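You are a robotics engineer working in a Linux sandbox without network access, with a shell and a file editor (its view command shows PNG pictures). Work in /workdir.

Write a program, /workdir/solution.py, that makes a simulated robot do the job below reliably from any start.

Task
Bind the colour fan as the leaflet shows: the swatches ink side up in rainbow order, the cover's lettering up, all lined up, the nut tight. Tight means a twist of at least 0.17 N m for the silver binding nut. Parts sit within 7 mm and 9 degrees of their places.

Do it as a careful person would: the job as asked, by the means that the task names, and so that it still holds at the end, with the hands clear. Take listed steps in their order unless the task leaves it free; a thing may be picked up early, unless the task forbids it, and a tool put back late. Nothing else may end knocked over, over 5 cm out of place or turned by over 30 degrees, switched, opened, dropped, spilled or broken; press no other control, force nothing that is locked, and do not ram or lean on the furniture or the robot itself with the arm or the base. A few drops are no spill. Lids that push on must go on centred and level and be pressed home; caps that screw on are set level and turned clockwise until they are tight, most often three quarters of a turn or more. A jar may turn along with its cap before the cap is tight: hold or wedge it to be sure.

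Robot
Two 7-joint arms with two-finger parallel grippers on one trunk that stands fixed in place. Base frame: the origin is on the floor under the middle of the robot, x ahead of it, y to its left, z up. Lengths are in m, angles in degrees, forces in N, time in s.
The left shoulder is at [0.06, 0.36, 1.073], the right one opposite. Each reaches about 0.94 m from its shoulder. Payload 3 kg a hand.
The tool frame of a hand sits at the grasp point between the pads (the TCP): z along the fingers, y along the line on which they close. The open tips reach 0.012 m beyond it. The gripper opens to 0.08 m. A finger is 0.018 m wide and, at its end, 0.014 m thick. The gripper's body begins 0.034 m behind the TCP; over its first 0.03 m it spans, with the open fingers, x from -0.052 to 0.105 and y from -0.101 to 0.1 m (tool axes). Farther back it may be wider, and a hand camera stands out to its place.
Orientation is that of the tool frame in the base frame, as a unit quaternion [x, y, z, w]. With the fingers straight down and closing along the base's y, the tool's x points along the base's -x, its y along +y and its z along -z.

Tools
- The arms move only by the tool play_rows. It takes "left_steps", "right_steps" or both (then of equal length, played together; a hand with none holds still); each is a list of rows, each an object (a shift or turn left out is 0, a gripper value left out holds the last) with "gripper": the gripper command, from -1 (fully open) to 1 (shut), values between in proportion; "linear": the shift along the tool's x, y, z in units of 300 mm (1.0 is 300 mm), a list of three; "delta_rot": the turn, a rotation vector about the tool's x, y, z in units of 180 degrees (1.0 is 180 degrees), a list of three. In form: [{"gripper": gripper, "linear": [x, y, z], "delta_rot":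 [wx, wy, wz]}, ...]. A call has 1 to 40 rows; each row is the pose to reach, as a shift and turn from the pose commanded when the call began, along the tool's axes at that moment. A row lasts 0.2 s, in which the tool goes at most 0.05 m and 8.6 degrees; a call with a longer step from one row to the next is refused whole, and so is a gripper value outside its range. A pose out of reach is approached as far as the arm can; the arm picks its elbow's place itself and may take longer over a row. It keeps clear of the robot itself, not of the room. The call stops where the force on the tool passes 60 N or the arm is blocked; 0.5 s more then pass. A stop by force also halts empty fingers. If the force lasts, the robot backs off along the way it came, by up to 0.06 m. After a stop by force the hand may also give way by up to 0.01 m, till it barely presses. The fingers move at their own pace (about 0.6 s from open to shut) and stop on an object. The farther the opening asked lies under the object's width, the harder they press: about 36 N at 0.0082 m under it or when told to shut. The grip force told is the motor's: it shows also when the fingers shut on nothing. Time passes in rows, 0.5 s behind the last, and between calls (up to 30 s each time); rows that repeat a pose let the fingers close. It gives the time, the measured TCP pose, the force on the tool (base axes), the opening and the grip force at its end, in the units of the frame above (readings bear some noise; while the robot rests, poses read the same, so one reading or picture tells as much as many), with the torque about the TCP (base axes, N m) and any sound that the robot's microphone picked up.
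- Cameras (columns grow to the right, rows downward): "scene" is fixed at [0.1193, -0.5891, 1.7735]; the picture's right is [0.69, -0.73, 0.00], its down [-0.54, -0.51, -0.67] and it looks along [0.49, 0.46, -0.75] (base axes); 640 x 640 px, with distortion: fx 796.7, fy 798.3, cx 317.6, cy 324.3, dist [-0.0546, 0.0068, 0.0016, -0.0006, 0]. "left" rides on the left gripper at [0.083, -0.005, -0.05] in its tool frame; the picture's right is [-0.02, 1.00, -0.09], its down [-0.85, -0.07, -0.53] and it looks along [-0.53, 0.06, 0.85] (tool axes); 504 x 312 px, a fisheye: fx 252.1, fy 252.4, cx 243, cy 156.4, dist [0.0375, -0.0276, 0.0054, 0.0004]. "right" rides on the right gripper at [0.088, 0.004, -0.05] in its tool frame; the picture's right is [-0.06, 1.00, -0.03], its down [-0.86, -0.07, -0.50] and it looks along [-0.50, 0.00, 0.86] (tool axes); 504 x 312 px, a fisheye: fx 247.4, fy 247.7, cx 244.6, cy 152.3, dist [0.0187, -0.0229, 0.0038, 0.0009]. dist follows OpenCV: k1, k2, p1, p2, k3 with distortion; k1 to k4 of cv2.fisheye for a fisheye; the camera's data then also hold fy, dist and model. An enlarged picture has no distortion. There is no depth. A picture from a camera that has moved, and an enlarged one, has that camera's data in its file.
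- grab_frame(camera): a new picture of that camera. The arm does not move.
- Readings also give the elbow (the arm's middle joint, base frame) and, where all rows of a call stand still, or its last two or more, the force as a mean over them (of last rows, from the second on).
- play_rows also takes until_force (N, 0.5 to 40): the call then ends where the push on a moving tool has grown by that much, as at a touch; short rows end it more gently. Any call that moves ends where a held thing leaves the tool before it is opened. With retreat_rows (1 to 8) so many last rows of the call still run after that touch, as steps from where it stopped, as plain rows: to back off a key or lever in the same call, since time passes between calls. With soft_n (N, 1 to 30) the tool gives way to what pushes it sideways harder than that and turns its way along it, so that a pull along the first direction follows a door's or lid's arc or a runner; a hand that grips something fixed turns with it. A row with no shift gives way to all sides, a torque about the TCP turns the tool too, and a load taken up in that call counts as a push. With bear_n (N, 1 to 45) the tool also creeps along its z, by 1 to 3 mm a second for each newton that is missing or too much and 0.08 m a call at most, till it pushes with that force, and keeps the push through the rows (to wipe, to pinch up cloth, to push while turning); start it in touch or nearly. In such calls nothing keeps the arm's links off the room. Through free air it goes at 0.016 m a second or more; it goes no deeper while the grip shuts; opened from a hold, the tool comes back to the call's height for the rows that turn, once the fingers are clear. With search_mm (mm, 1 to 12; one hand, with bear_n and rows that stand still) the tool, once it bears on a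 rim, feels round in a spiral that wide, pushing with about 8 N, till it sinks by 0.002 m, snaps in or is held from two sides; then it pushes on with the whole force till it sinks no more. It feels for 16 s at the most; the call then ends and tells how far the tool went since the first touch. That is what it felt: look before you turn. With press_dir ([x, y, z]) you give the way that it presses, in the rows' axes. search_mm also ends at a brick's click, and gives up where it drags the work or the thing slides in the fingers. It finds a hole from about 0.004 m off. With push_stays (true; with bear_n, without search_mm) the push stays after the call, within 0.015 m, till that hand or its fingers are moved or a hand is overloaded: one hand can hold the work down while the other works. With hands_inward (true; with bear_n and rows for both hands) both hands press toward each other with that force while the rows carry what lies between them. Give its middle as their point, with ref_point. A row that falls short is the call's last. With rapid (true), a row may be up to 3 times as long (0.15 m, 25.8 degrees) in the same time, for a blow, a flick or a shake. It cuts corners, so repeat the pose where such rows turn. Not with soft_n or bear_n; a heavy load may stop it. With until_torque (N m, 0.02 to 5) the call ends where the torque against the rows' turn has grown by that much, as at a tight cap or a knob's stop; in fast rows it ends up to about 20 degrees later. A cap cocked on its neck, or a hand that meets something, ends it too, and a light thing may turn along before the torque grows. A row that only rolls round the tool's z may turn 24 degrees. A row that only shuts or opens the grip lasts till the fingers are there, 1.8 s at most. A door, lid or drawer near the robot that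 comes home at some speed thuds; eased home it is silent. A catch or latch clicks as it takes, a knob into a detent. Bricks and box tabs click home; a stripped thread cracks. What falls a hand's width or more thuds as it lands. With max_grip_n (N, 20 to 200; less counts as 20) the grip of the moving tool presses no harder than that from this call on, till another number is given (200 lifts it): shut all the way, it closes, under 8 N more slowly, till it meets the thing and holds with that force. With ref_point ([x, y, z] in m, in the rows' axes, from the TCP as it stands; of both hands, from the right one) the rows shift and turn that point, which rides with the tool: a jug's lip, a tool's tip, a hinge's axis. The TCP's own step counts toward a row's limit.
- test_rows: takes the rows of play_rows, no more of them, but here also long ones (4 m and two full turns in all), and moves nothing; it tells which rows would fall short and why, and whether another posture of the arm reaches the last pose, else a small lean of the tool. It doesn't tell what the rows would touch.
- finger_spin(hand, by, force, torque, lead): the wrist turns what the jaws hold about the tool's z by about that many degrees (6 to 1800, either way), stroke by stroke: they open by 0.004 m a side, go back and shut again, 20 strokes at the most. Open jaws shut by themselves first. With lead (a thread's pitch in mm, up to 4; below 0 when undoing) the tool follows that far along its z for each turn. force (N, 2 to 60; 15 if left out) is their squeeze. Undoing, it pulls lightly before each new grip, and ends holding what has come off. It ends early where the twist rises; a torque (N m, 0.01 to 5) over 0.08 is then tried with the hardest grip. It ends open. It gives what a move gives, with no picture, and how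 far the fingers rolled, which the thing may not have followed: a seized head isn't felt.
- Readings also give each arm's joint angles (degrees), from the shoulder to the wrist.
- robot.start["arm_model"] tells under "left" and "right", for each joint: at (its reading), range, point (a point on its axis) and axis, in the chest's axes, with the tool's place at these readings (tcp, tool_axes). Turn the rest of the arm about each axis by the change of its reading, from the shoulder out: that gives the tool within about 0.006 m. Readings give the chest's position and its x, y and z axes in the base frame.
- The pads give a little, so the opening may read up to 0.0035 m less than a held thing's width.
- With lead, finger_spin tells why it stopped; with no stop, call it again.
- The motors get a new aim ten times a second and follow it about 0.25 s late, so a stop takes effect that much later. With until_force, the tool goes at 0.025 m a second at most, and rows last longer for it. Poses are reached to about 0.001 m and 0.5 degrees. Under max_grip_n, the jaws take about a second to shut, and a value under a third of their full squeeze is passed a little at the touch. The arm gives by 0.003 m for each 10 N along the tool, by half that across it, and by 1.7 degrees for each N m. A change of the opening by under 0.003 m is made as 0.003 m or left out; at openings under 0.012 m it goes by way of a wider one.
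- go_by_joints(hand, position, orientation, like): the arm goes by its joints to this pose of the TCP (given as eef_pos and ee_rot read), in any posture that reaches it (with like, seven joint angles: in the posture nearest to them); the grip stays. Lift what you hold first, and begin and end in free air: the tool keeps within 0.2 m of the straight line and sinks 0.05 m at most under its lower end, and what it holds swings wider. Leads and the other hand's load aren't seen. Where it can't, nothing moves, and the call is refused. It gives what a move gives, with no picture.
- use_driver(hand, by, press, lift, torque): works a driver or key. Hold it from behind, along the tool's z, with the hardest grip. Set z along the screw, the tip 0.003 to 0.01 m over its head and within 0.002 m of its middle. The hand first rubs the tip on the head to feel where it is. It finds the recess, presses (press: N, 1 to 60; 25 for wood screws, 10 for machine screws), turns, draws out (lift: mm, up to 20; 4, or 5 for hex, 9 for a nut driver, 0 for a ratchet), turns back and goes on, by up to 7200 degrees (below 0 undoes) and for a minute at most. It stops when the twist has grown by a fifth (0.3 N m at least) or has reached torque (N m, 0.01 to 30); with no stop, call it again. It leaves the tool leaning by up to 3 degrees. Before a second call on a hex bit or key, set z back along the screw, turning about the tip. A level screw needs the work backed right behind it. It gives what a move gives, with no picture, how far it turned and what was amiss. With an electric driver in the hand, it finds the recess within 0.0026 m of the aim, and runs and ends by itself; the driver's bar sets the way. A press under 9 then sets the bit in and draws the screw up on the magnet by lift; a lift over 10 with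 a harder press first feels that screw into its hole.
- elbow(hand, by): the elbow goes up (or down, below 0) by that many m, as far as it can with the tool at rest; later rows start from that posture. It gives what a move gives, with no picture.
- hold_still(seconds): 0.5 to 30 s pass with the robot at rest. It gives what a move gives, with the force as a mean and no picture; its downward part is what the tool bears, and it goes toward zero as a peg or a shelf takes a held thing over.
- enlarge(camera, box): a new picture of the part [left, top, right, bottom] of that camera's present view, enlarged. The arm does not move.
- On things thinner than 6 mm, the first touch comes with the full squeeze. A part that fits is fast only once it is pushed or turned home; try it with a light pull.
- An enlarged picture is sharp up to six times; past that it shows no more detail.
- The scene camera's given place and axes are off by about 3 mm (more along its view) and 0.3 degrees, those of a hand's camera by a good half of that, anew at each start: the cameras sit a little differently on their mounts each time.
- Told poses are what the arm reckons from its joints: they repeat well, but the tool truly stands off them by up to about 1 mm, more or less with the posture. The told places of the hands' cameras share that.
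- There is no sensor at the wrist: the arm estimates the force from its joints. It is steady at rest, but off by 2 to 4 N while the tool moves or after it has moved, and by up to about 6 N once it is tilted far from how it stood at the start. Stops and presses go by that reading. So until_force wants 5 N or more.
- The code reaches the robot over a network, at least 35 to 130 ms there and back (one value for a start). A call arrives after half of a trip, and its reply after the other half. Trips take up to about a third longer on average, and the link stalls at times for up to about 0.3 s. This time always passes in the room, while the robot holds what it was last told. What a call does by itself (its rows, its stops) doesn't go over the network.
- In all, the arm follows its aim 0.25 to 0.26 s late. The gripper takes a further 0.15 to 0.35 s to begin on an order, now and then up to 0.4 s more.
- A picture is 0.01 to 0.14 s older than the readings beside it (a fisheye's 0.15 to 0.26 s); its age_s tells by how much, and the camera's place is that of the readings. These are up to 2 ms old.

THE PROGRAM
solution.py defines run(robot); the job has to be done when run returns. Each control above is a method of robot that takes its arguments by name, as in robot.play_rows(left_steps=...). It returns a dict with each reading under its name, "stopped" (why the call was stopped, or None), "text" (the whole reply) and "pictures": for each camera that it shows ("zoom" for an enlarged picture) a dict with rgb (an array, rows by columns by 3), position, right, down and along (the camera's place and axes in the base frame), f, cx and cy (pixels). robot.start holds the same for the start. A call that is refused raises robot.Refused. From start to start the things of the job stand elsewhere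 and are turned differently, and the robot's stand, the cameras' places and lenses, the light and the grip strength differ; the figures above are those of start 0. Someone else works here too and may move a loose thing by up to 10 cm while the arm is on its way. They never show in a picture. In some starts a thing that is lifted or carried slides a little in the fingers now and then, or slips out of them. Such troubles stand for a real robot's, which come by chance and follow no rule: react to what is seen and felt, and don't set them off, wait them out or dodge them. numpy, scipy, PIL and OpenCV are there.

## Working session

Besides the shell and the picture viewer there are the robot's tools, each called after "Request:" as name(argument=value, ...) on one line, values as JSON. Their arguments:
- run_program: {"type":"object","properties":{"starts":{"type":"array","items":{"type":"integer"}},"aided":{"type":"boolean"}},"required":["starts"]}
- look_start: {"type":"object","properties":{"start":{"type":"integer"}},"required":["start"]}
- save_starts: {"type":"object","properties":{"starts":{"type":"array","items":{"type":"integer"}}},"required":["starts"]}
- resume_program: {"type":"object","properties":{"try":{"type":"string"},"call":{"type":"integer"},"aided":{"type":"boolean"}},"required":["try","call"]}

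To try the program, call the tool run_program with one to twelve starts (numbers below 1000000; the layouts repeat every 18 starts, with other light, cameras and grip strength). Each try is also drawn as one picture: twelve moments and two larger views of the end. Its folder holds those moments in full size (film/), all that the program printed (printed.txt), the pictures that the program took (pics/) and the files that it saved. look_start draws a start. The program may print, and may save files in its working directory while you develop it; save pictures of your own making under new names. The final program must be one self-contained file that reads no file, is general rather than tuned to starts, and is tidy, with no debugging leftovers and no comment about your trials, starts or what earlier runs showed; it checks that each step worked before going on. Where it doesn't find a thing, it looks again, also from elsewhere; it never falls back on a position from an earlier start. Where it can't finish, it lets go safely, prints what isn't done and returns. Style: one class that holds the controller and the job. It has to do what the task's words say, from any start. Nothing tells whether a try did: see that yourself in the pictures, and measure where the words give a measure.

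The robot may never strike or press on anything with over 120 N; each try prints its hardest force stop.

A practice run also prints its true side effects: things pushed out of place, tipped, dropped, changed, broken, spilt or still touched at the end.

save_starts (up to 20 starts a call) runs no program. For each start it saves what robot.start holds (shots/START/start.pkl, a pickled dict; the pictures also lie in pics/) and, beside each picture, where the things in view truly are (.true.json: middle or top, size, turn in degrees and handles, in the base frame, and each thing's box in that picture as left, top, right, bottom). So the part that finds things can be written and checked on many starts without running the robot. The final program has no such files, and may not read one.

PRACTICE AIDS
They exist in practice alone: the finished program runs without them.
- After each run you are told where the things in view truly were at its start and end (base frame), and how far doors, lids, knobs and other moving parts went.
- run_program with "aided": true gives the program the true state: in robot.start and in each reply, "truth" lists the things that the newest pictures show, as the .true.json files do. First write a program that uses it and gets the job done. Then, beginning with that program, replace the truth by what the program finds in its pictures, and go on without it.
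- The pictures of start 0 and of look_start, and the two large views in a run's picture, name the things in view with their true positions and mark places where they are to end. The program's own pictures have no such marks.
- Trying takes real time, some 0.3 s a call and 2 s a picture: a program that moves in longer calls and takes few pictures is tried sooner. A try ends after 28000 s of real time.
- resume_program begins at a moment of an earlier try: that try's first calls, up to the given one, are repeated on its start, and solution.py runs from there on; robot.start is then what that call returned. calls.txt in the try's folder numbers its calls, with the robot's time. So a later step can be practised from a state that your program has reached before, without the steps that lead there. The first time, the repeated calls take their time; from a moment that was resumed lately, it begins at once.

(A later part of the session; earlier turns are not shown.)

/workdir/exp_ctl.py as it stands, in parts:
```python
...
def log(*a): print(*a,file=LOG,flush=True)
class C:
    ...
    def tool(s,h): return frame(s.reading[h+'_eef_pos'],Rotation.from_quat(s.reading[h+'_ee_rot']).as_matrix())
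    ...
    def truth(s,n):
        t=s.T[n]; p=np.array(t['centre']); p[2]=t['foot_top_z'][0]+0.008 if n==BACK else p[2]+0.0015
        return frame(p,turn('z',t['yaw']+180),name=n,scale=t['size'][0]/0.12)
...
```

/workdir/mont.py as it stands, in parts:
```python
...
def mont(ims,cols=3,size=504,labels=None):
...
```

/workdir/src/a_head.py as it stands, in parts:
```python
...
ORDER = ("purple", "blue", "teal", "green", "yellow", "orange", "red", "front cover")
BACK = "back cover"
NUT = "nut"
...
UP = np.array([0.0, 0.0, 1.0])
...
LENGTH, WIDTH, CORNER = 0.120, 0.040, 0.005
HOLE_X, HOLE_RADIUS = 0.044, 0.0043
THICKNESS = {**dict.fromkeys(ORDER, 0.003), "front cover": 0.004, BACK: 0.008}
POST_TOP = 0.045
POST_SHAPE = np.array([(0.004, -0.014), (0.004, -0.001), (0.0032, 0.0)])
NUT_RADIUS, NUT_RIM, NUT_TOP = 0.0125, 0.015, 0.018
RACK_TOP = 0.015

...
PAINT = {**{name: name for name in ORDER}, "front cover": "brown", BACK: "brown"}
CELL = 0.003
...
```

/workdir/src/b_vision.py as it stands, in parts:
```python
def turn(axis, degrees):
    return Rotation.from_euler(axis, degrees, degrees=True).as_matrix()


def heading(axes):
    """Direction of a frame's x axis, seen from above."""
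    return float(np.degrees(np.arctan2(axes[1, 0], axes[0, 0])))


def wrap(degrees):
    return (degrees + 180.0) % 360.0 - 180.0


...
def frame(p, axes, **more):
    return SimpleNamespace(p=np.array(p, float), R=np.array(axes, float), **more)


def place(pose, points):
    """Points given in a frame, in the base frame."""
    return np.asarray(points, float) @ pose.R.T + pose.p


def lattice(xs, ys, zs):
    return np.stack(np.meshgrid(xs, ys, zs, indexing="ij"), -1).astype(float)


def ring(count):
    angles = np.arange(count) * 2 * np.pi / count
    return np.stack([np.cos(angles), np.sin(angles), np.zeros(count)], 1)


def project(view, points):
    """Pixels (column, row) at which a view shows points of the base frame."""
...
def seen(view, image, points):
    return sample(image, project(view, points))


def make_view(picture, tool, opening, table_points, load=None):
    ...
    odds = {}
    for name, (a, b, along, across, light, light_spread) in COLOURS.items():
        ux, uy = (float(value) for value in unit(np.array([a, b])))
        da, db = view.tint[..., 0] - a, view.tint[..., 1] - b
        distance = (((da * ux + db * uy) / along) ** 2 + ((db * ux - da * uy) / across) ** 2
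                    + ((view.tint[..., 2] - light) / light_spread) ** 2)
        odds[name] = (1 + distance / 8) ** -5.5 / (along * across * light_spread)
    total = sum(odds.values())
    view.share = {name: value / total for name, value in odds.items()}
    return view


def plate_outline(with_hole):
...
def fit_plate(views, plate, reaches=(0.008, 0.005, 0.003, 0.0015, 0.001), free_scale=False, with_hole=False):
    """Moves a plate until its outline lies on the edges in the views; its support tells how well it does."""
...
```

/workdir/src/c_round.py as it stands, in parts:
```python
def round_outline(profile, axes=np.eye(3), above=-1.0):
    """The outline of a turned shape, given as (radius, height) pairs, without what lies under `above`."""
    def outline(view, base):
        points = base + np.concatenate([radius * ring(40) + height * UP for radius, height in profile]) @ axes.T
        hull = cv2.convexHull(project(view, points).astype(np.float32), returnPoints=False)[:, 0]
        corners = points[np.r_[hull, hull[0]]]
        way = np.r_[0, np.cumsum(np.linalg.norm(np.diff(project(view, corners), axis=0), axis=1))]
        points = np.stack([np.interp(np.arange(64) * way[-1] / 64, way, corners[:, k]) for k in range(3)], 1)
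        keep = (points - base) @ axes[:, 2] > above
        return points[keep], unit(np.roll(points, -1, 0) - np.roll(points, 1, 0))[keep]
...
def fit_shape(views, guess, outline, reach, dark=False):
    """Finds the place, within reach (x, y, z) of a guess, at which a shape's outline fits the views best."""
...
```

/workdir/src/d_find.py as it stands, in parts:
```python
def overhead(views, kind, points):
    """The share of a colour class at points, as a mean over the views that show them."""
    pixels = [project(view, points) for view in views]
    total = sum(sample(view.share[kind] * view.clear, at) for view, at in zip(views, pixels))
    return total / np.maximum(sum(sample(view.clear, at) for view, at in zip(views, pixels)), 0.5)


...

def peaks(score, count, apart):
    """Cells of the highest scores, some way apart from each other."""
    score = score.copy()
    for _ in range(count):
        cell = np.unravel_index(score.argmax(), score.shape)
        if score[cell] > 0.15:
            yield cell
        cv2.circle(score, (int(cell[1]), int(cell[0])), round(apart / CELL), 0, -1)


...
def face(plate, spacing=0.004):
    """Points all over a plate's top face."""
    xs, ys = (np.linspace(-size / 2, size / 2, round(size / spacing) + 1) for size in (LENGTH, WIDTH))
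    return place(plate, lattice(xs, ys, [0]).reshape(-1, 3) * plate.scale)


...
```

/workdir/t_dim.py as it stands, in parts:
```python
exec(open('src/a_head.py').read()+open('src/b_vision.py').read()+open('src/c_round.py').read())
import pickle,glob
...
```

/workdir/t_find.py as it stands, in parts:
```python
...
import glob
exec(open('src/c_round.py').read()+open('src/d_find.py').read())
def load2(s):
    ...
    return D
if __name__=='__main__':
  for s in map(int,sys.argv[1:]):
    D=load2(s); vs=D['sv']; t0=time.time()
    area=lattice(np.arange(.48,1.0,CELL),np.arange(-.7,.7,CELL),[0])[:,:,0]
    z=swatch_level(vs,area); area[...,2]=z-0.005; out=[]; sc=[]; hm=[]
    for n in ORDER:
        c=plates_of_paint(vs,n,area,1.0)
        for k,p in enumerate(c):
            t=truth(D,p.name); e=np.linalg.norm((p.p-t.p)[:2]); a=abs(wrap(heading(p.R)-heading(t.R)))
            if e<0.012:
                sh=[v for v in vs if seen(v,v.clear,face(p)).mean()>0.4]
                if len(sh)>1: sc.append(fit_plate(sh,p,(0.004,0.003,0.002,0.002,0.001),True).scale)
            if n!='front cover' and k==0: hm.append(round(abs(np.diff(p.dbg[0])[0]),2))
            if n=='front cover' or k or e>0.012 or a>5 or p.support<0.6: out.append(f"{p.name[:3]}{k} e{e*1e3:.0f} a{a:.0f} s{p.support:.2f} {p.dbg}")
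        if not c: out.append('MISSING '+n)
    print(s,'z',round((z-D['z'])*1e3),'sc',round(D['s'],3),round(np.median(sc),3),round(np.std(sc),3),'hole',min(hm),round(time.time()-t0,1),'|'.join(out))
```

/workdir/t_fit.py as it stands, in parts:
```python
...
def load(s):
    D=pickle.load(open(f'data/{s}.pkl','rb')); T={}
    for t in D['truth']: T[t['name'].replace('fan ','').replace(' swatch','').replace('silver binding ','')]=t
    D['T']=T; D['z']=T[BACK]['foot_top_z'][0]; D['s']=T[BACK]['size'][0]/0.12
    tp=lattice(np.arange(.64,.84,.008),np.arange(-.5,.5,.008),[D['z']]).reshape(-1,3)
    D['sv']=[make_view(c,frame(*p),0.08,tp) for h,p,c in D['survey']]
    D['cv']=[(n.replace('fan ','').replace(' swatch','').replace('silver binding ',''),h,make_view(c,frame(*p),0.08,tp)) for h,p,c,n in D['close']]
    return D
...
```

View /workdir/view/m.png

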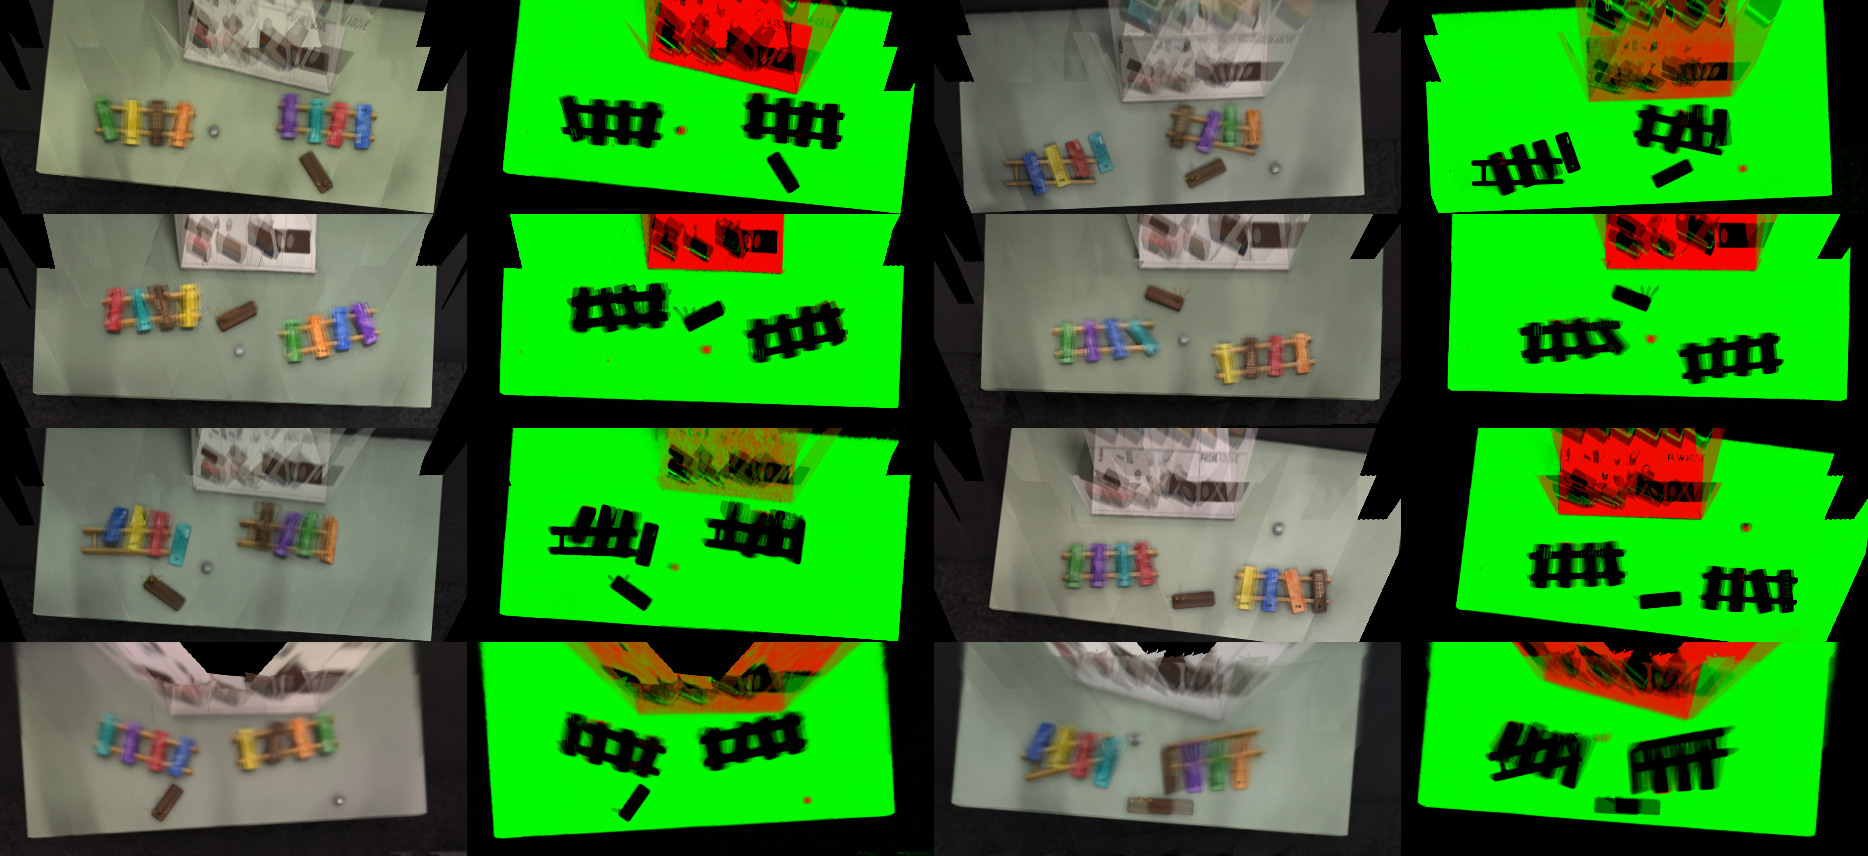

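```bash
cd /workdir && python3 - <<'EOF'
s=open('src/b_vision.py').read()
s=s.replace("""    view.share = {name: value / total for name, value in odds.items()}
""","""    view.share = {name: value / total for name, value in odds.items()}
    view.share["pale"] = ((view.share["grey"] + view.share["table"]) * (view.tint[..., 2] > -0.4)
                          * np.clip(view.tint @ np.float32([4, 4, 2]), 0, 1))
""")
open('src/b_vision.py','w').write(s)
s=open('src/a_head.py').read()
s=s.replace("NUT_RADIUS, NUT_RIM, NUT_TOP = 0.0125, 0.015, 0.018\n","NUT_RADIUS, NUT_TOP = 0.0125, 0.018\nNUT_SHAPE = np.array([(NUT_RADIUS, 0.0), (NUT_RADIUS, 0.0145), (0.008, 0.017), (0.001, NUT_TOP)])\n").replace("POST_TOP = 0.045","POST_TOP = 0.044")
open('src/a_head.py','w').write(s)
s=open('src/d_find.py').read()
a=s.index("def peaks"); s=s[:a]+'''def face(plate, margin=0.0):
    """Points all over a plate's top face."""
    halves = np.array([LENGTH, WIDTH]) * plate.scale / 2 + margin
    return place(plate, lattice(*(np.linspace(-half, half, round(half / 0.002) + 1) for half in halves), [0]).reshape(-1, 3))


def beyond(plate, points):
    """How far points lie outside of a plate's outline."""
    return (np.abs((points - plate.p) @ plate.R)[..., :2] - np.array([LENGTH, WIDTH]) * plate.scale / 2).max(-1)


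def showing(views, points, part=0.4):
    return [view for view in views if seen(view, view.clear, points).mean() > part]


def best_pattern(image, area, radius, yaws, pattern):
    """Where and how turned a map is highest on the first mask of a pattern and lowest on its second."""
    cells = lattice(*2 * [np.arange(-round(radius / CELL), round(radius / CELL) + 1) * CELL], [0])[:, :, 0]
    masks = (pattern(*np.moveaxis(cells @ turn("z", yaw), -1, 0)[:2]) for yaw in yaws)
    scores = np.array([cv2.filter2D(image, -1, on / on.sum() - off / off.sum(), borderType=cv2.BORDER_CONSTANT)
                       for on, off in masks])
    best = np.unravel_index(scores.argmax(), scores.shape)
    return frame(area[best[1:]], turn("z", yaws[best[0]]), score=float(scores[best]))


def find_leaflet(views, area):
    """A frame on the leaflet's lower edge, with x pointing behind it."""
    def edge(x, y):
        return (np.abs(x - 0.009) < 0.009) & (np.abs(y) < 0.21), (np.abs(x + 0.007) < 0.007) & (np.abs(y) < 0.21)
    leaflet = best_pattern(overhead(views, "pale", area), area, 0.215, np.arange(-45, 46, 1.5), edge)
    return leaflet if leaflet.score > 0.15 else None


def find_plate(views, name, area, allowed, scale):
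    """The plate of that name, if the views show it in the allowed cells of an area."""
    def rectangle(x, y):
        outside = np.maximum(np.abs(x) - LENGTH * scale / 2, np.abs(y) - WIDTH * scale / 2)
        return outside < 0, np.abs(outside - 0.006) < 0.004

    share = overhead(views, PAINT[name], area) * allowed
    for _ in range(4):
        spot = best_pattern(share, area, 0.08, np.arange(0, 180, 7.5), rectangle)
        plate = frame(spot.p, spot.R, name=name, scale=scale)
        near = showing(views, face(plate))
        if spot.score < 0.2 or not near:
            break
        share[beyond(plate, area) < 0.004] = 0
        plate = fit_plate(near, plate, (0.012, 0.012, 0.008, 0.005, 0.003, 0.0015, 0.001))
        if plate.support > 0.4 and plate.R[2, 2] > 0.7 and overhead(near, PAINT[name], face(plate)).mean() > 0.4:
            plate = tell_ends(near, plate)
            if plate.name == name:
                return plate
    return None


def tell_ends(views, plate):
    """Turns a plate's frame toward its hole or post, and tells the two covers apart."""
    def hole(end):
        def rim(_, centre):
            return centre + HOLE_RADIUS * end.scale * ring(32) @ end.R.T, np.cross(UP, ring(32)) @ end.R.T
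        return fit_shape(views, place(end, [HOLE_X * end.scale, 0, 0]), rim, (0.0016, 0.0008, 0)).support

    def lettering(end):
        strip = place(end, lattice(np.arange(-50, -15), np.arange(-4, 5), [0]) * 0.001 * end.scale)
        return np.mean([np.log((seen(view, view.rgb, strip)[..., 2].mean() + 8)
                               / (np.median(seen(view, view.rgb, face(end))[:, 2]) + 8)) for view in views])

    def brass(end):
        thread = [HOLE_X, 0, POST_TOP - THICKNESS[BACK]] + lattice([-2, 2], [-2, 2], np.arange(-11, 1)) * 0.001
        return sum(overhead(views, kind, place(end, thread * end.scale)).mean() for kind in ("yellow", "orange", "wood"))

    views = showing(views, face(plate), 0.9) or views
    ends = [frame(plate.p, plate.R @ turn("z", yaw), name=plate.name, scale=plate.scale, support=plate.support)
            for yaw in (0, 180)]
    DBG[:]=[[round(float(f(e)),2) for e in ends] for f in ((hole,) if PAINT[plate.name] != "brown" else (lettering,brass))]
    if PAINT[plate.name] != "brown":
        return max(ends, key=hole)
    lettered = max(map(lettering, ends)) > 0.25
    cover = max(ends, key=lettering if lettered else brass)
    cover.name = ORDER[-1] if lettered else BACK
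    return cover


def find_nut(views, area, allowed, scale):
    """The nut, as a frame at the middle of its base, if it stands in the allowed cells of an area of the table."""
    def disc(x, y):
        return np.hypot(x, y) < 0.011, np.abs(np.hypot(x, y) - 0.022) < 0.005

    pale = overhead(views, "pale", area + NUT_SHAPE[1, 1] * scale * UP) * allowed
    nuts = []
    for _ in range(5):
        spot = best_pattern(pale, area, 0.027, [0], disc)
        near = showing(views, spot.p + NUT_RADIUS * ring(8), 0.8)
        if near and spot.score > 0.06:
            nuts.append(fit_shape(near, spot.p, round_outline(NUT_SHAPE * scale), (0.008, 0.008, 0)))
            nuts[-1].score=spot.score
        pale[np.linalg.norm(area - spot.p, axis=-1) < 0.016] = 0
    DBG[:]=[(round(n.score,2),round(n.support,2)) for n in nuts]
    return max(nuts, key=lambda nut: nut.support+nut.score, default=None)
DBG=[]
'''
open('src/d_find.py','w').write(s)
s=open('t_find.py').read()
s=s[:s.index("if __name__")]+'''if __name__=='__main__':
  for s in map(int,sys.argv[1:]):
    D=load2(s); vs=D['sv']; t0=time.time()
    area=lattice(np.arange(.48,1.12,CELL),np.arange(-.7,.7,CELL),[D['z']])[:,:,0]
    L=find_leaflet(vs,area); loc=(area-L.p)@L.R; ok=(loc[...,0]<-0.003)|(np.abs(loc[...,1])>0.24+loc[...,0])
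    out=[f"L {L.p[0]:.3f} {L.p[1]:.2f} {heading(L.R):.0f} s{L.score:.2f}"]
    def chk(vs,n,tag,ar,ok):
        p=find_plate(vs,n,ar+0.011*UP,ok,D['s']-0.004); t=truth(D,n)
        if p is None: out.append(tag+' MISSING '+n); return
        e=np.linalg.norm((p.p-t.p)[:2]); a=abs(wrap(heading(p.R)-heading(t.R)))
        if e>0.012 or (a>5 and (tag=='c' or s>125)) or (tag=='c' and (p.support<0.6 or (len(DBG)==1 and abs(DBG[0][0]-DBG[0][1])<0.15))): out.append(f"{tag} {n} e{e*1e3:.0f} a{a:.0f} s{p.support:.2f} {DBG}")
    for n in (*ORDER,BACK): chk(vs,n,'s',area,ok)
    q=find_nut(vs,area,ok,D['s']); out.append(f"nut {np.round((q.p-D['T'][NUT]['centre'])[:2]*1e3)} {DBG[:3]}")
    for n,h,v in D.get('cv',[]):
        c=v.clear; v.clear=np.ones_like(c); v.p=v.p-(fit_shape([v],v.tool.p,pad_outline,[0.0056]*3,True).p-v.tool.p); v.clear=c
        i,j=np.round((np.array(D['T'][n]['centre'][:2])-area[0,0,:2])/CELL).astype(int); sl=np.s_[max(i-50,0):i+50,max(j-50,0):j+50]
        if n==NUT: q=find_nut([v],area[sl],ok[sl],D['s']); out.append(f"cnut {q and np.round((q.p-D['T'][NUT]['centre'])[:2]*1e3)} {DBG[:2]}")
        else: chk([v],n,'c',area[sl],ok[sl])
    print(s,'|'.join(out))
'''
open('t_find.py','w').write(s)
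EOF
python3 t_find.py $(seq 108 131) 2>&1 | cut -c1-420
```

```text
108 L 0.894 -0.06 -14 s0.56|nut [392. 229.] [(0.64, 0.18), (0.65, 0.15), (0.51, 0.16)]|cnut [-2.  1.] [(0.39, 0.25), (0.13, 0.02)]|cnut [-2.  3.] [(0.43, 0.35), (0.14, 0.09)]
109 L 0.825 -0.09 2 s0.60|nut [204.  91.] [(0.45, 0.08), (0.49, 0.07), (0.44, 0.08)]|cnut [-1. -0.] [(0.21, 0.33), (0.11, 0.04)]|cnut [-0. -2.] [(0.2, 0.3), (0.13, 0.01)]
110 L 0.951 -0.04 -3 s0.74|nut [-0.  1.] [(0.67, 0.31), (0.65, 0.09), (0.71, 0.08)]|cnut [-0.  1.] [(0.89, 0.34), (0.2, 0.02)]|cnut [-1. -1.] [(0.79, 0.32), (0.2, 0.02)]
111 L 0.957 -0.16 0 s0.59|nut [ 153. -319.] [(0.55, 0.07), (0.66, 0.09), (0.67, 0.09)]|c back cover e2 a180 s0.99 [[-0.18, -0.02], [0.0, 0.0]]|cnut [-39. -39.] [(0.41, 0.26), (0.28, 0.02)]|cnut [-0. -1.] [(0.42, 0.26), (0.3, 0.01)]
112 L 0.918 -0.08 -6 s0.53|nut [ 185. -332.] [(0.58, 0.07), (0.55, 0.09), (0.55, 0.08)]|cnut [-3.  0.] [(0.5, 0.21), (0.26, 0.01)]|cnut [-1.  0.] [(0.38, 0.27), (0.14, 0.01)]
113 L 0.852 0.02 -2 s0.67|nut [ 40. 401.] [(0.49, 0.09), (0.5, 0.08), (0.47, 0.07)]|cnut [-5.  0.] [(0.62, 0.08), (0.47, 0.28)]|cnut [-3. -1.] [(0.37, 0.26), (0.34, 0.12)]
114 L 0.915 -0.25 -7 s0.63|nut [-3. -3.] [(0.63, 0.21), (0.59, 0.07), (0.7, 0.07)]|cnut [-1. -0.] [(0.91, 0.5), (0.7, 0.08)]|cnut [-0. -1.] [(0.76, 0.47), (0.54, 0.07)]
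115 L 0.900 0.05 -2 s0.57|nut [ 40. 106.] [(0.52, 0.07), (0.54, 0.12), (0.51, 0.08)]|cnut [34.  5.] [(0.68, 0.09), (0.66, 0.11)]|cnut [ 31. -45.] [(0.67, 0.08), (0.58, 0.04)]
116 L 0.909 -0.05 0 s0.58|nut [255. 189.] [(0.54, 0.1), (0.64, 0.09), (0.59, 0.08)]|cnut [-2.  1.] [(0.35, 0.23), (0.13, 0.03)]|cnut [-0. -1.] [(0.24, 0.24), (0.13, 0.12)]
117 L 0.936 0.06 -4 s0.59|nut [212.  54.] [(0.58, 0.08), (0.62, 0.14), (0.62, 0.09)]|cnut [-0. -0.] [(0.36, 0.27), (0.16, 0.02)]|cnut [1. 1.] [(0.34, 0.29), (0.2, 0.07)]
118 L 0.960 -0.04 -15 s0.49|nut [ 129. -329.] [(0.54, 0.08), (0.61, 0.08), (0.58, 0.1)]|cnut [-86. -66.] [(0.34, 0.1), (0.34, 0.06)]|cnut [-1.  2.] [(0.21, 0.41), (0.17, 0.2)]
119 L 0.942 0.04 -15 s0.46|s back cover e70 a0 s0.57 [[-0.48, -0.08], [0.61, 0.06]]|nut [296. 247.] [(0.52, 0.25), (0.45, 0.07), (0.51, 0.11)]|c back cover e15 a0 s0.97 [[0.03, -0.31], [1.0, 0.0]]|cnut [125.  34.] [(0.38, 0.1), (0.35, 0.14)]|cnut [-2.  1.] [(0.48, 0.09), (0.37, 0.09)]|c teal e11 a0 s0.61 [[0.12, 0.05]]|c front cover e101 a98 s0.92 [[0.42, -0.21], [1.0, 0.0]]|c purple e22 a178 s0.60 [[0.13, 0.07]]
120 L 0.864 0.03 0 s0.50|nut [ 135. -218.] [(0.51, 0.1), (0.59, 0.09), (0.55, 0.13)]|cnut [149.  20.] [(0.55, 0.1), (0.56, 0.1)]|cnut [0. 0.] [(0.4, 0.08), (0.33, 0.08)]
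121 L 0.939 0.01 12 s0.79|nut [ 292. -382.] [(0.64, 0.07), (0.71, 0.12), (0.62, 0.07)]|cnut [-3. -1.] [(0.76, 0.3), (0.46, 0.14)]|cnut [-2.  4.] [(0.57, 0.21), (0.18, 0.08)]
122 L 0.936 0.17 0 s0.29|nut [ 315. -124.] [(0.43, 0.09), (0.38, 0.13), (0.38, 0.1)]|cnut [-4.  0.] [(0.2, 0.15), (0.14, 0.11)]|cnut [0. 1.] [(0.24, 0.41), (0.1, 0.18)]
123 L 1.014 0.18 10 s0.68|nut [154. -56.] [(0.75, 0.1), (0.76, 0.09), (0.73, 0.15)]|cnut [127.  -2.] [(0.74, 0.09), (0.74, 0.1)]|cnut [-1.  0.] [(0.78, 0.36), (0.33, 0.07)]|c red e19 a179 s0.55 [[0.08, 0.04]]
124 L 0.918 -0.15 -9 s0.69|nut [ 269. -224.] [(0.63, 0.09), (0.71, 0.08), (0.75, 0.08)]|c teal e19 a1 s0.61 [[0.06, 0.1]]|cnut [-3.  0.] [(0.5, 0.2), (0.24, 0.15)]|cnut [-1. -2.] [(0.51, 0.26), (0.29, 0.14)]
125 L 1.008 -0.27 -2 s0.43|nut [330. 226.] [(0.46, 0.14), (0.48, 0.1), (0.47, 0.09)]|cnut [-1.  0.] [(0.47, 0.26), (0.31, 0.11)]|cnut [-0. -2.] [(0.4, 0.27), (0.2, 0.13)]
126 L 0.891 -0.08 -14 s0.80|nut [202.  27.] [(0.59, 0.12), (0.63, 0.14), (0.68, 0.12)]
127 L 0.822 -0.08 2 s0.78|nut [206. 446.] [(0.5, 0.15), (0.47, 0.13), (0.45, 0.07)]
128 L 0.951 -0.05 -2 s0.84|nut [-2.  4.] [(0.83, 0.26), (0.79, 0.18), (0.78, 0.09)]
129 L 0.957 -0.13 0 s0.92|nut [ 216. -305.] [(0.8, 0.23), (0.82, 0.09), (0.82, 0.07)]
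130 L 0.918 -0.08 -6 s0.51|nut [233. -11.] [(0.46, 0.12), (0.54, 0.15), (0.48, 0.12)]
131 L 0.855 0.01 -2 s0.76|nut [ 43. 492.] [(0.51, 0.08), (0.52, 0.12), (0.49, 0.08)]
```

```bash
cd /workdir && cat > t_nut.py <<'EOF'
from t_find import *
ims=[]
for s in map(int,sys.argv[1:]):
    D=load(s)
    for n,h,v in D['cv']:
        if n!=NUT: continue
        c=v.clear; v.clear=np.ones_like(c); v.p=v.p-(fit_shape([v],v.tool.p,pad_outline,[0.0056]*3,True).p-v.tool.p); v.clear=c
        p=np.array([*D['T'][n]['centre'][:2],D['z']]); u=project(v,p+0.009*UP).astype(int); r=int(0.02*v.focal[0]/np.linalg.norm(p-v.p))+8; k=150/r
        M=np.float32([[k,0,150-k*u[0]],[0,k,150-k*u[1]]]); im=cv2.warpAffine(v.rgb[:,:,::-1],M,(300,300),flags=cv2.INTER_CUBIC).clip(0,255).astype(np.uint8)
        for q in project(v,round_outline(NUT_SHAPE*D['s'])(v,p)[0])[::2]: cv2.circle(im,tuple(((q-u)*k+150).astype(int).tolist()),1,(0,0,255))
        ims.append(im)
cv2.imwrite('view/m.png',mont(ims,6,300))
EOF
python3 t_nut.py 108 109 112 113 116 121 122 124 125
```

```text
(no output)
```

View /workdir/view/m.png

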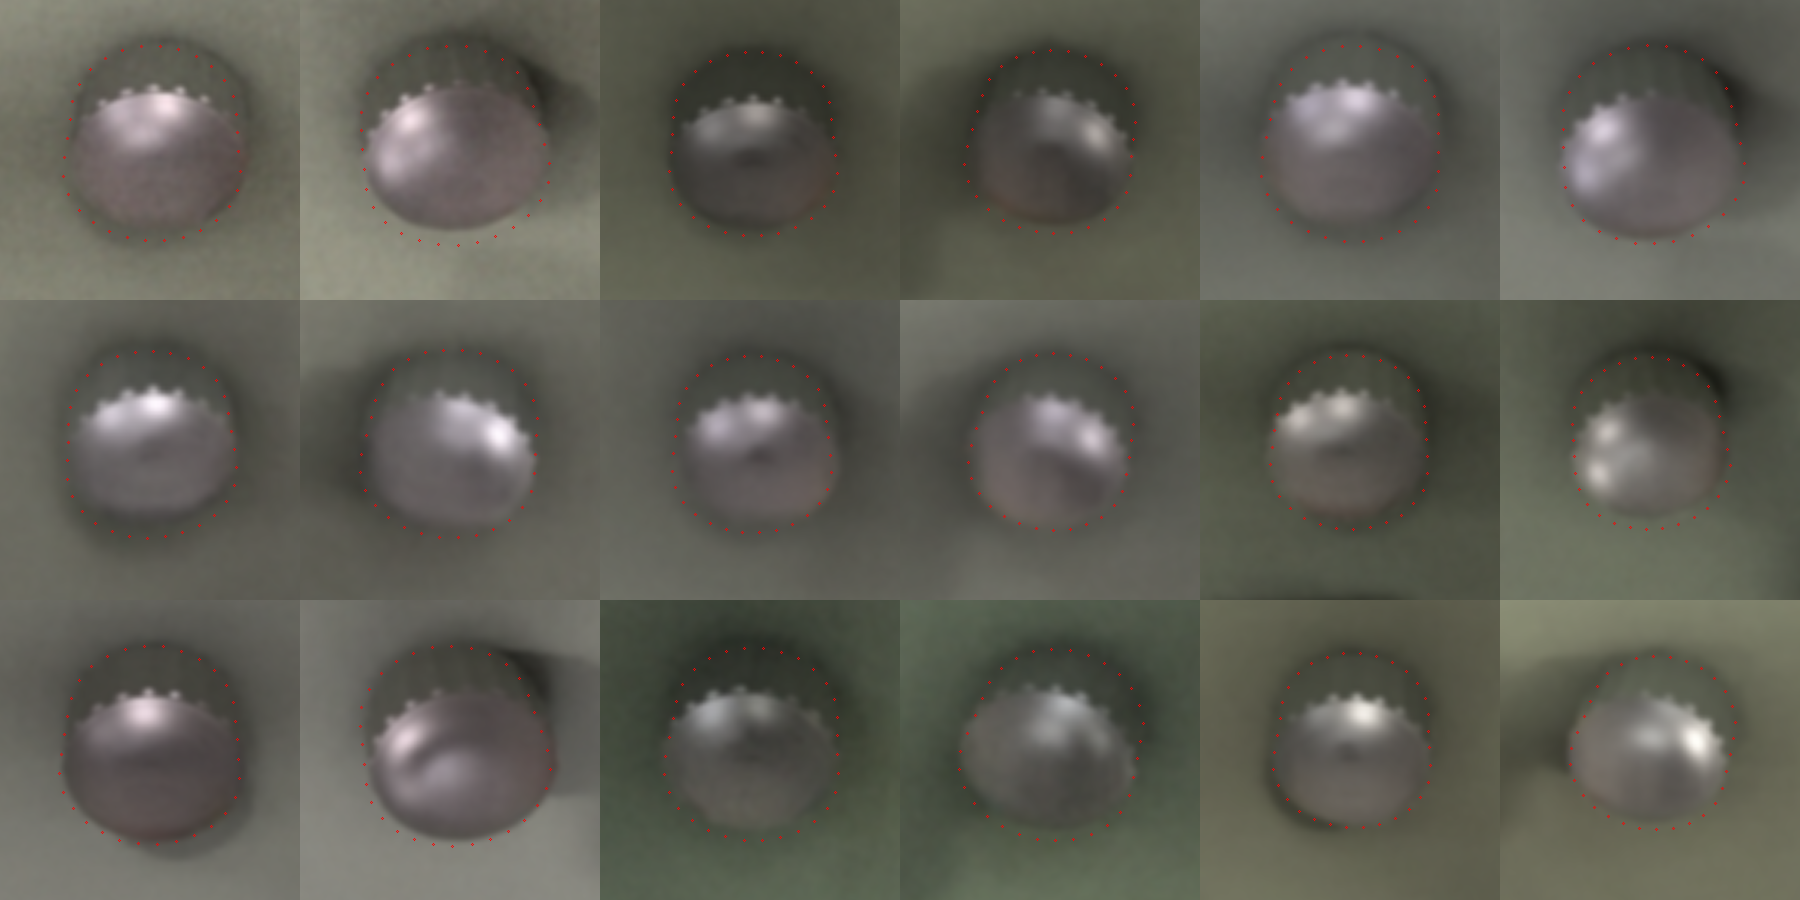

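```bash
cd /workdir && python3 - <<'EOF'
s=open('src/b_vision.py').read()
a=s.index('    view.share["pale"]'); b=s.index("    return view",a)
s=s[:a]+'''    paleness = 4 * (view.tint[..., 0] + view.tint[..., 1]) + 1.5 * np.maximum(view.tint[..., 2], 0)
    view.share["pale"] = (view.share["grey"] + view.share["table"]) * (view.tint[..., 2] > -0.7) * np.clip(paleness, 0, 1)
'''+s[b:]
open('src/b_vision.py','w').write(s)
s=open('src/a_head.py').read()
a=s.index("NUT_SHAPE"); b=s.index("\n",a)
s=s[:a]+"NUT_DOME = np.array([(0.0118, 0.0135), (0.008, 0.0162), (0.001, NUT_TOP)])"+s[b:]
open('src/a_head.py','w').write(s)
s=open('src/d_find.py').read()
a=s.index("def find_nut"); s=s[:a]+'''def find_nut(views, area, allowed, scale):
    """The nut, as a frame at the middle of its base, if it stands in the allowed cells of an area of the table."""
    pale = overhead(views, "pale", area + NUT_DOME[1, 1] * scale * UP)
    radii = np.linalg.norm(lattice(*2 * [np.arange(-9, 10) * CELL], [0])[:, :, 0], axis=-1)
    middle = cv2.filter2D(pale, -1, (radii < 0.01) / np.sum(radii < 0.01))
    score = (middle - cv2.dilate(middle, np.uint8(np.abs(radii - 0.026) < 0.002))) * allowed
    nuts = []
    while len(nuts) < 4 and score.max() > 0.05:
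        spot = area[np.unravel_index(score.argmax(), score.shape)]
        nut = fit_shape(showing(views, spot + NUT_RADIUS * ring(8), 0.8), spot, round_outline(NUT_DOME * scale), (0.0056, 0.0056, 0))
        nuts.append(frame(nut.p, nut.R, name=NUT, scale=scale, support=nut.support * score.max() ** 0.5, sc=(round(float(score.max()),2),round(nut.support,2))))
        score[np.linalg.norm(area - spot, axis=-1) < 0.02] = 0
    DBG[:]=[n.sc for n in sorted(nuts,key=lambda n:-n.support)]
    return max((nut for nut in nuts if nut.support > 0.0), key=lambda nut: nut.support, default=None)
DBG=[]
'''
s=s.replace("np.abs(y) < 0.21","np.abs(y) < 0.2").replace("0.215, np","0.205, np")
open('src/d_find.py','w').write(s)
s=open('t_find.py').read()
s=s.replace("(loc[...,0]<-0.003)|(np.abs(loc[...,1])>0.24+loc[...,0])","(loc[...,0]<-0.003)|(np.abs(loc[...,1])>0.26+loc[...,0])").replace("    for n in (*ORDER,BACK): chk","    for n in (): chk").replace("else: chk(","elif 0: chk(").replace("DBG[:3]","DBG[:2]")
open('t_find2.py','w').write(s)
EOF
python3 t_find2.py $(seq 108 131) 2>&1 | tr -d '(),' | sed 's/0\././g' | cut -c1-220
```

```text
108 L .891 -.06 -14 s.50|nut [-3.  2.] [.48 .35 .11 .22]|cnut [-12.   1.] [.76 .22]|cnut [-1.  2.] [.7 .3 .1 .0]
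109 L .822 -.09 2 s.54|nut [-1. -.] [.54 .46 .07 .25]|cnut [-11.   .] [.68 .28 .06 .02]|cnut [-1. -.] [.67 .28 .06 .1]
110 L .948 -.05 -3 s.68|nut [-2.  1.] [.68 .38 .1 .23]|cnut [-. -.] [.83 .32 .07 .05]|cnut [-. -1.] [.82 .32 .06 .02]
111 L .957 -.17 0 s.50|nut [-54. -55.] [.48 .36 .07 .21]|cnut [-38. -4.] [.58 .31 .05 .09]|cnut [-1. -1.] [.65 .36 .05 .16]
112 L .915 -.09 -6 s.42|nut [-4. -1.] [.54 .33 .1 .24]|cnut [-3. -1.] [.66 .24 .06 .02]|cnut [-1.  1.] [.63 .25]
113 L .852 .03 -2 s.57|nut [-1.  -.] [.48 .32 .1 .23]|cnut [-3.  1.] [.59 .4 .25 .18]|cnut [-1. -1.] [.61 .41 .4 .17]
114 L .912 -.26 -7 s.58|nut [-7. -7.] [.63 .31 .06 .15]|cnut [-1.  .] [.78 .34 .15 .13]|cnut [-. -1.] [.78 .34 .24 .12]
115 L .897 .06 -3 s.52|nut [-8. -4.] [.51 .31 .08 .2]|cnut [. 1.] [.57 .29 .08 .03]|cnut [ . -1.] [.68 .26 .11 .17]
116 L .903 -.05 0 s.46|nut [ 1. -2.] [.41 .3 .12 .19]|cnut [-2.  2.] [.61 .3 .07 .04]|cnut [-1. -1.] [.58 .29 .12 .16]
117 L .936 .08 -4 s.50|nut [-2. -2.] [.6 .37 .09 .19]|cnut [. 1.] [.59 .24 .08 .26]|cnut [ . -.] [.56 .24 .28 .17]
118 L .957 -.05 -15 s.44|nut [-2. -2.] [.37 .36 .06 .2]|cnut [-1.  1.] [.41 .33 .1 .16]|cnut [-1.  1.] [.51 .3 .06 .2]
119 L .945 .07 -15 s.45|nut [-3. -2.] [.56 .38 .08 .32]|cnut [-13.   1.] [.6 .26 .39 .15]|cnut [-2.  1.] [.61 .28 .13 .17]
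120 L .864 .02 0 s.43|nut [-4. -8.] [.37 .24 .16 .3]|cnut [-1.  1.] [.58 .26 .08 .02]|cnut [-.  1.] [.46 .29 .45 .22]
121 L .942 -.01 12 s.70|nut [-4. -5.] [.58 .31 .18 .3]|cnut [-2. -1.] [.7 .34 .09 .24]|cnut [-2.  2.] [.66 .29 .1 .2]
122 L .924 .16 -3 s.35|nut [-.  2.] [.56 .43 .22 .21]|cnut [-1. -.] [.52 .28 .06 .25]|cnut [2. .] [.55 .31 .31 .25]
123 L 1.014 .17 10 s.62|nut [-2. -8.] [.57 .35 .26 .23]|cnut [-1. -1.] [.4 .27 .07 .22]|cnut [ 1. -2.] [.68 .25 .06 .05]
124 L .915 -.16 -9 s.57|nut [-1. -2.] [.58 .37 .06 .2]|cnut [-2. -1.] [.81 .28 .08 .04]|cnut [-. -3.] [.82 .32 .34 .13]
125 L 1.002 -.26 -2 s.35|nut [-1. -1.] [.49 .38 .1 .27]|cnut [-1. -.] [.66 .27 .05 .18]|cnut [ . -2.] [.67 .29 .25 .11]
126 L .885 -.09 -14 s.71|nut [-2. -1.] [.69 .37]
127 L .822 -.08 2 s.64|nut [-1. -1.] [.52 .31 .14 .16]
128 L .948 -.05 -2 s.78|nut [-2.  2.] [.84 .35 .08 .19]
129 L .954 -.13 0 s.84|nut [-4.  1.] [.71 .33 .05 .12]
130 L .915 -.08 -6 s.41|nut [-3. -1.] [.5 .34 .06 .27]
131 L .852 .00 -2 s.66|nut [-2. -1.] [.64 .47 .11 .19]
```

```bash
cd /workdir && python3 - <<'EOF'
s=open('src/a_head.py').read()
a=s.index("NUT_RADIUS, NUT_TOP"); b=s.index("RACK_TOP")
s=s[:a]+"NUT_RADIUS, NUT_RIM, NUT_TOP = 0.0125, 0.014, 0.018\n"+s[b:]
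open('src/a_head.py','w').write(s)
s=open('src/d_find.py').read()
a=s.index("def find_nut"); s=s[:a]+'''def fit_nut(views, nut, reach):
    """Shifts an upright nut sideways until its rim encloses the pale dome."""
    spots = nut.p + lattice(*2 * [np.arange(-reach, reach, 0.0004)], [0]).reshape(-1, 3) @ nut.R.T
    rims = [overhead(views, "pale", spots[:, None] + (size * NUT_RADIUS * ring(32) + NUT_RIM * UP) @ nut.R.T * nut.scale)
            for size in (0.75, 0.88, 1.02, 1.15)]
    scores = np.mean(rims[0] + rims[1] - rims[2] - rims[3], axis=1) / 2
    return frame(spots[scores.argmax()], nut.R, name=NUT, scale=nut.scale, support=float(scores.max()))


def find_nut(views, area, allowed, scale):
    """The nut, as a frame at the middle of its base, if it stands in the allowed cells of an area of the table."""
    radii = np.linalg.norm(lattice(*2 * [np.arange(-9, 10) * CELL], [0])[:, :, 0], axis=-1)
    pale = cv2.filter2D(overhead(views, "pale", area + NUT_RIM * scale * UP), -1, (radii < 0.01) / np.sum(radii < 0.01))
    score = (pale - cv2.dilate(pale, np.uint8(np.abs(radii - 0.026) < 0.002))) * allowed
    nuts = []
    while len(nuts) < 4 and score.max() > 0.15:
        spot = area[np.unravel_index(score.argmax(), score.shape)]
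        nuts.append(fit_nut(views, frame(spot, np.eye(3), scale=scale), 0.005))
        nuts[-1].sc=(round(float(score.max()),2),round(nuts[-1].support,2))
        score[np.linalg.norm(area - spot, axis=-1) < 0.02] = 0
    DBG[:]=[n.sc for n in sorted(nuts,key=lambda n:-n.support)]
    return max((nut for nut in nuts if nut.support > 0.1), key=lambda nut: nut.support, default=None)
DBG=[]
'''
open('src/d_find.py','w').write(s)
EOF
python3 t_find2.py $(seq 108 131) 2>&1 | tr -d '(),' | sed 's/ 0\./ ./g; s/\[0\./[./g; s/ L [^|]*|/ /; s/\. / /g; s/\.\]/]/g; s/c\?nut//g' | cut -c1-220
```

```text
108  [-4  2] [.57 .22]| [-3  1] [.78 .59]| [-2  3] [.7 .61]
109  [-1  1] [.57 .32]| [-2  ] [.67 .54]| [-1 -2] [.68 .52 .35 .18]
110  [-2 -1] [.73 .34]| [-2  1] [.83 .59]| [-1 -1] [.81 .59]
111  [-54 -55] [.52 .23]| [-39 -39] [.58 .51]| [-1 -2] [.66 .46]
112  [-3 -2] [.57 .24]| [-4 -0] [.68 .55]| [-1  1] [.63 .54]
113  [-6  1] [.5 .19]| [-3  ] [.62 .53 .31 .38]| [-1 -1] [.62 .49 .37 .24]
114  [-7 -5] [.61 .25]| [-2  ] [.8 .61]| [-1 -2] [.77 .54 .71 .29]
115  [-4 -1] [.56 .24]| [ ] [.58 .44 .3 .19]| [  -0] [.66 .46]
116  [ 1 -1] [.46 .22]| [-2  1] [.61 .5]| [-0 -1] [.61 .47 .18 .16]
117  [-0 -2] [.66 .27]| [-0  ] [.58 .46]| [1 2] [.57 .46 .26 .14]
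118  [-2 -1] [.43 .19]| [-2  2] [.41 .48]| [-1  2] [.5 .44 .16 .13]
119  [-3 -3] [.57 .24]| [-3 -0] [.61 .48 .38 .18]| [-2  1] [.61 .5]
120  [ 2 -3] [.43 .17 .16 .06]| [-2 -0] [.58 .51]| [ 1] [.46 .5 .7 .3]
121  [-2 -1] [.64 .31 .15 .09]| [-3 -1] [.7 .61]| [-2  2] [.66 .59]
122  [-0  2] [.58 .31]| [-1  1] [.5 .46]| [-0  2] [.57 .46 .31 .26]
123  [ 1 -3] [.64 .25 .28 .17]| [-2  ] [.4 .43 .16 .23]| [-1  1] [.68 .54]
124  [-2 -2] [.65 .29]| [-3 -1] [.8 .58]| [-1 -2] [.84 .59 .34 .3]
125  [-1 -1] [.47 .26]| [-1  ] [.67 .51 .16 .05]| [-0 -2] [.64 .53 .23 .2]
126  [-2  1] [.75 .37]
127  [-0  1] [.55 .32]
128  [-2  ] [.84 .5]
129  [-3  1] [.77 .38]
130  [-3 -0] [.52 .29]
131  [-3 -0] [.66 .37]
```

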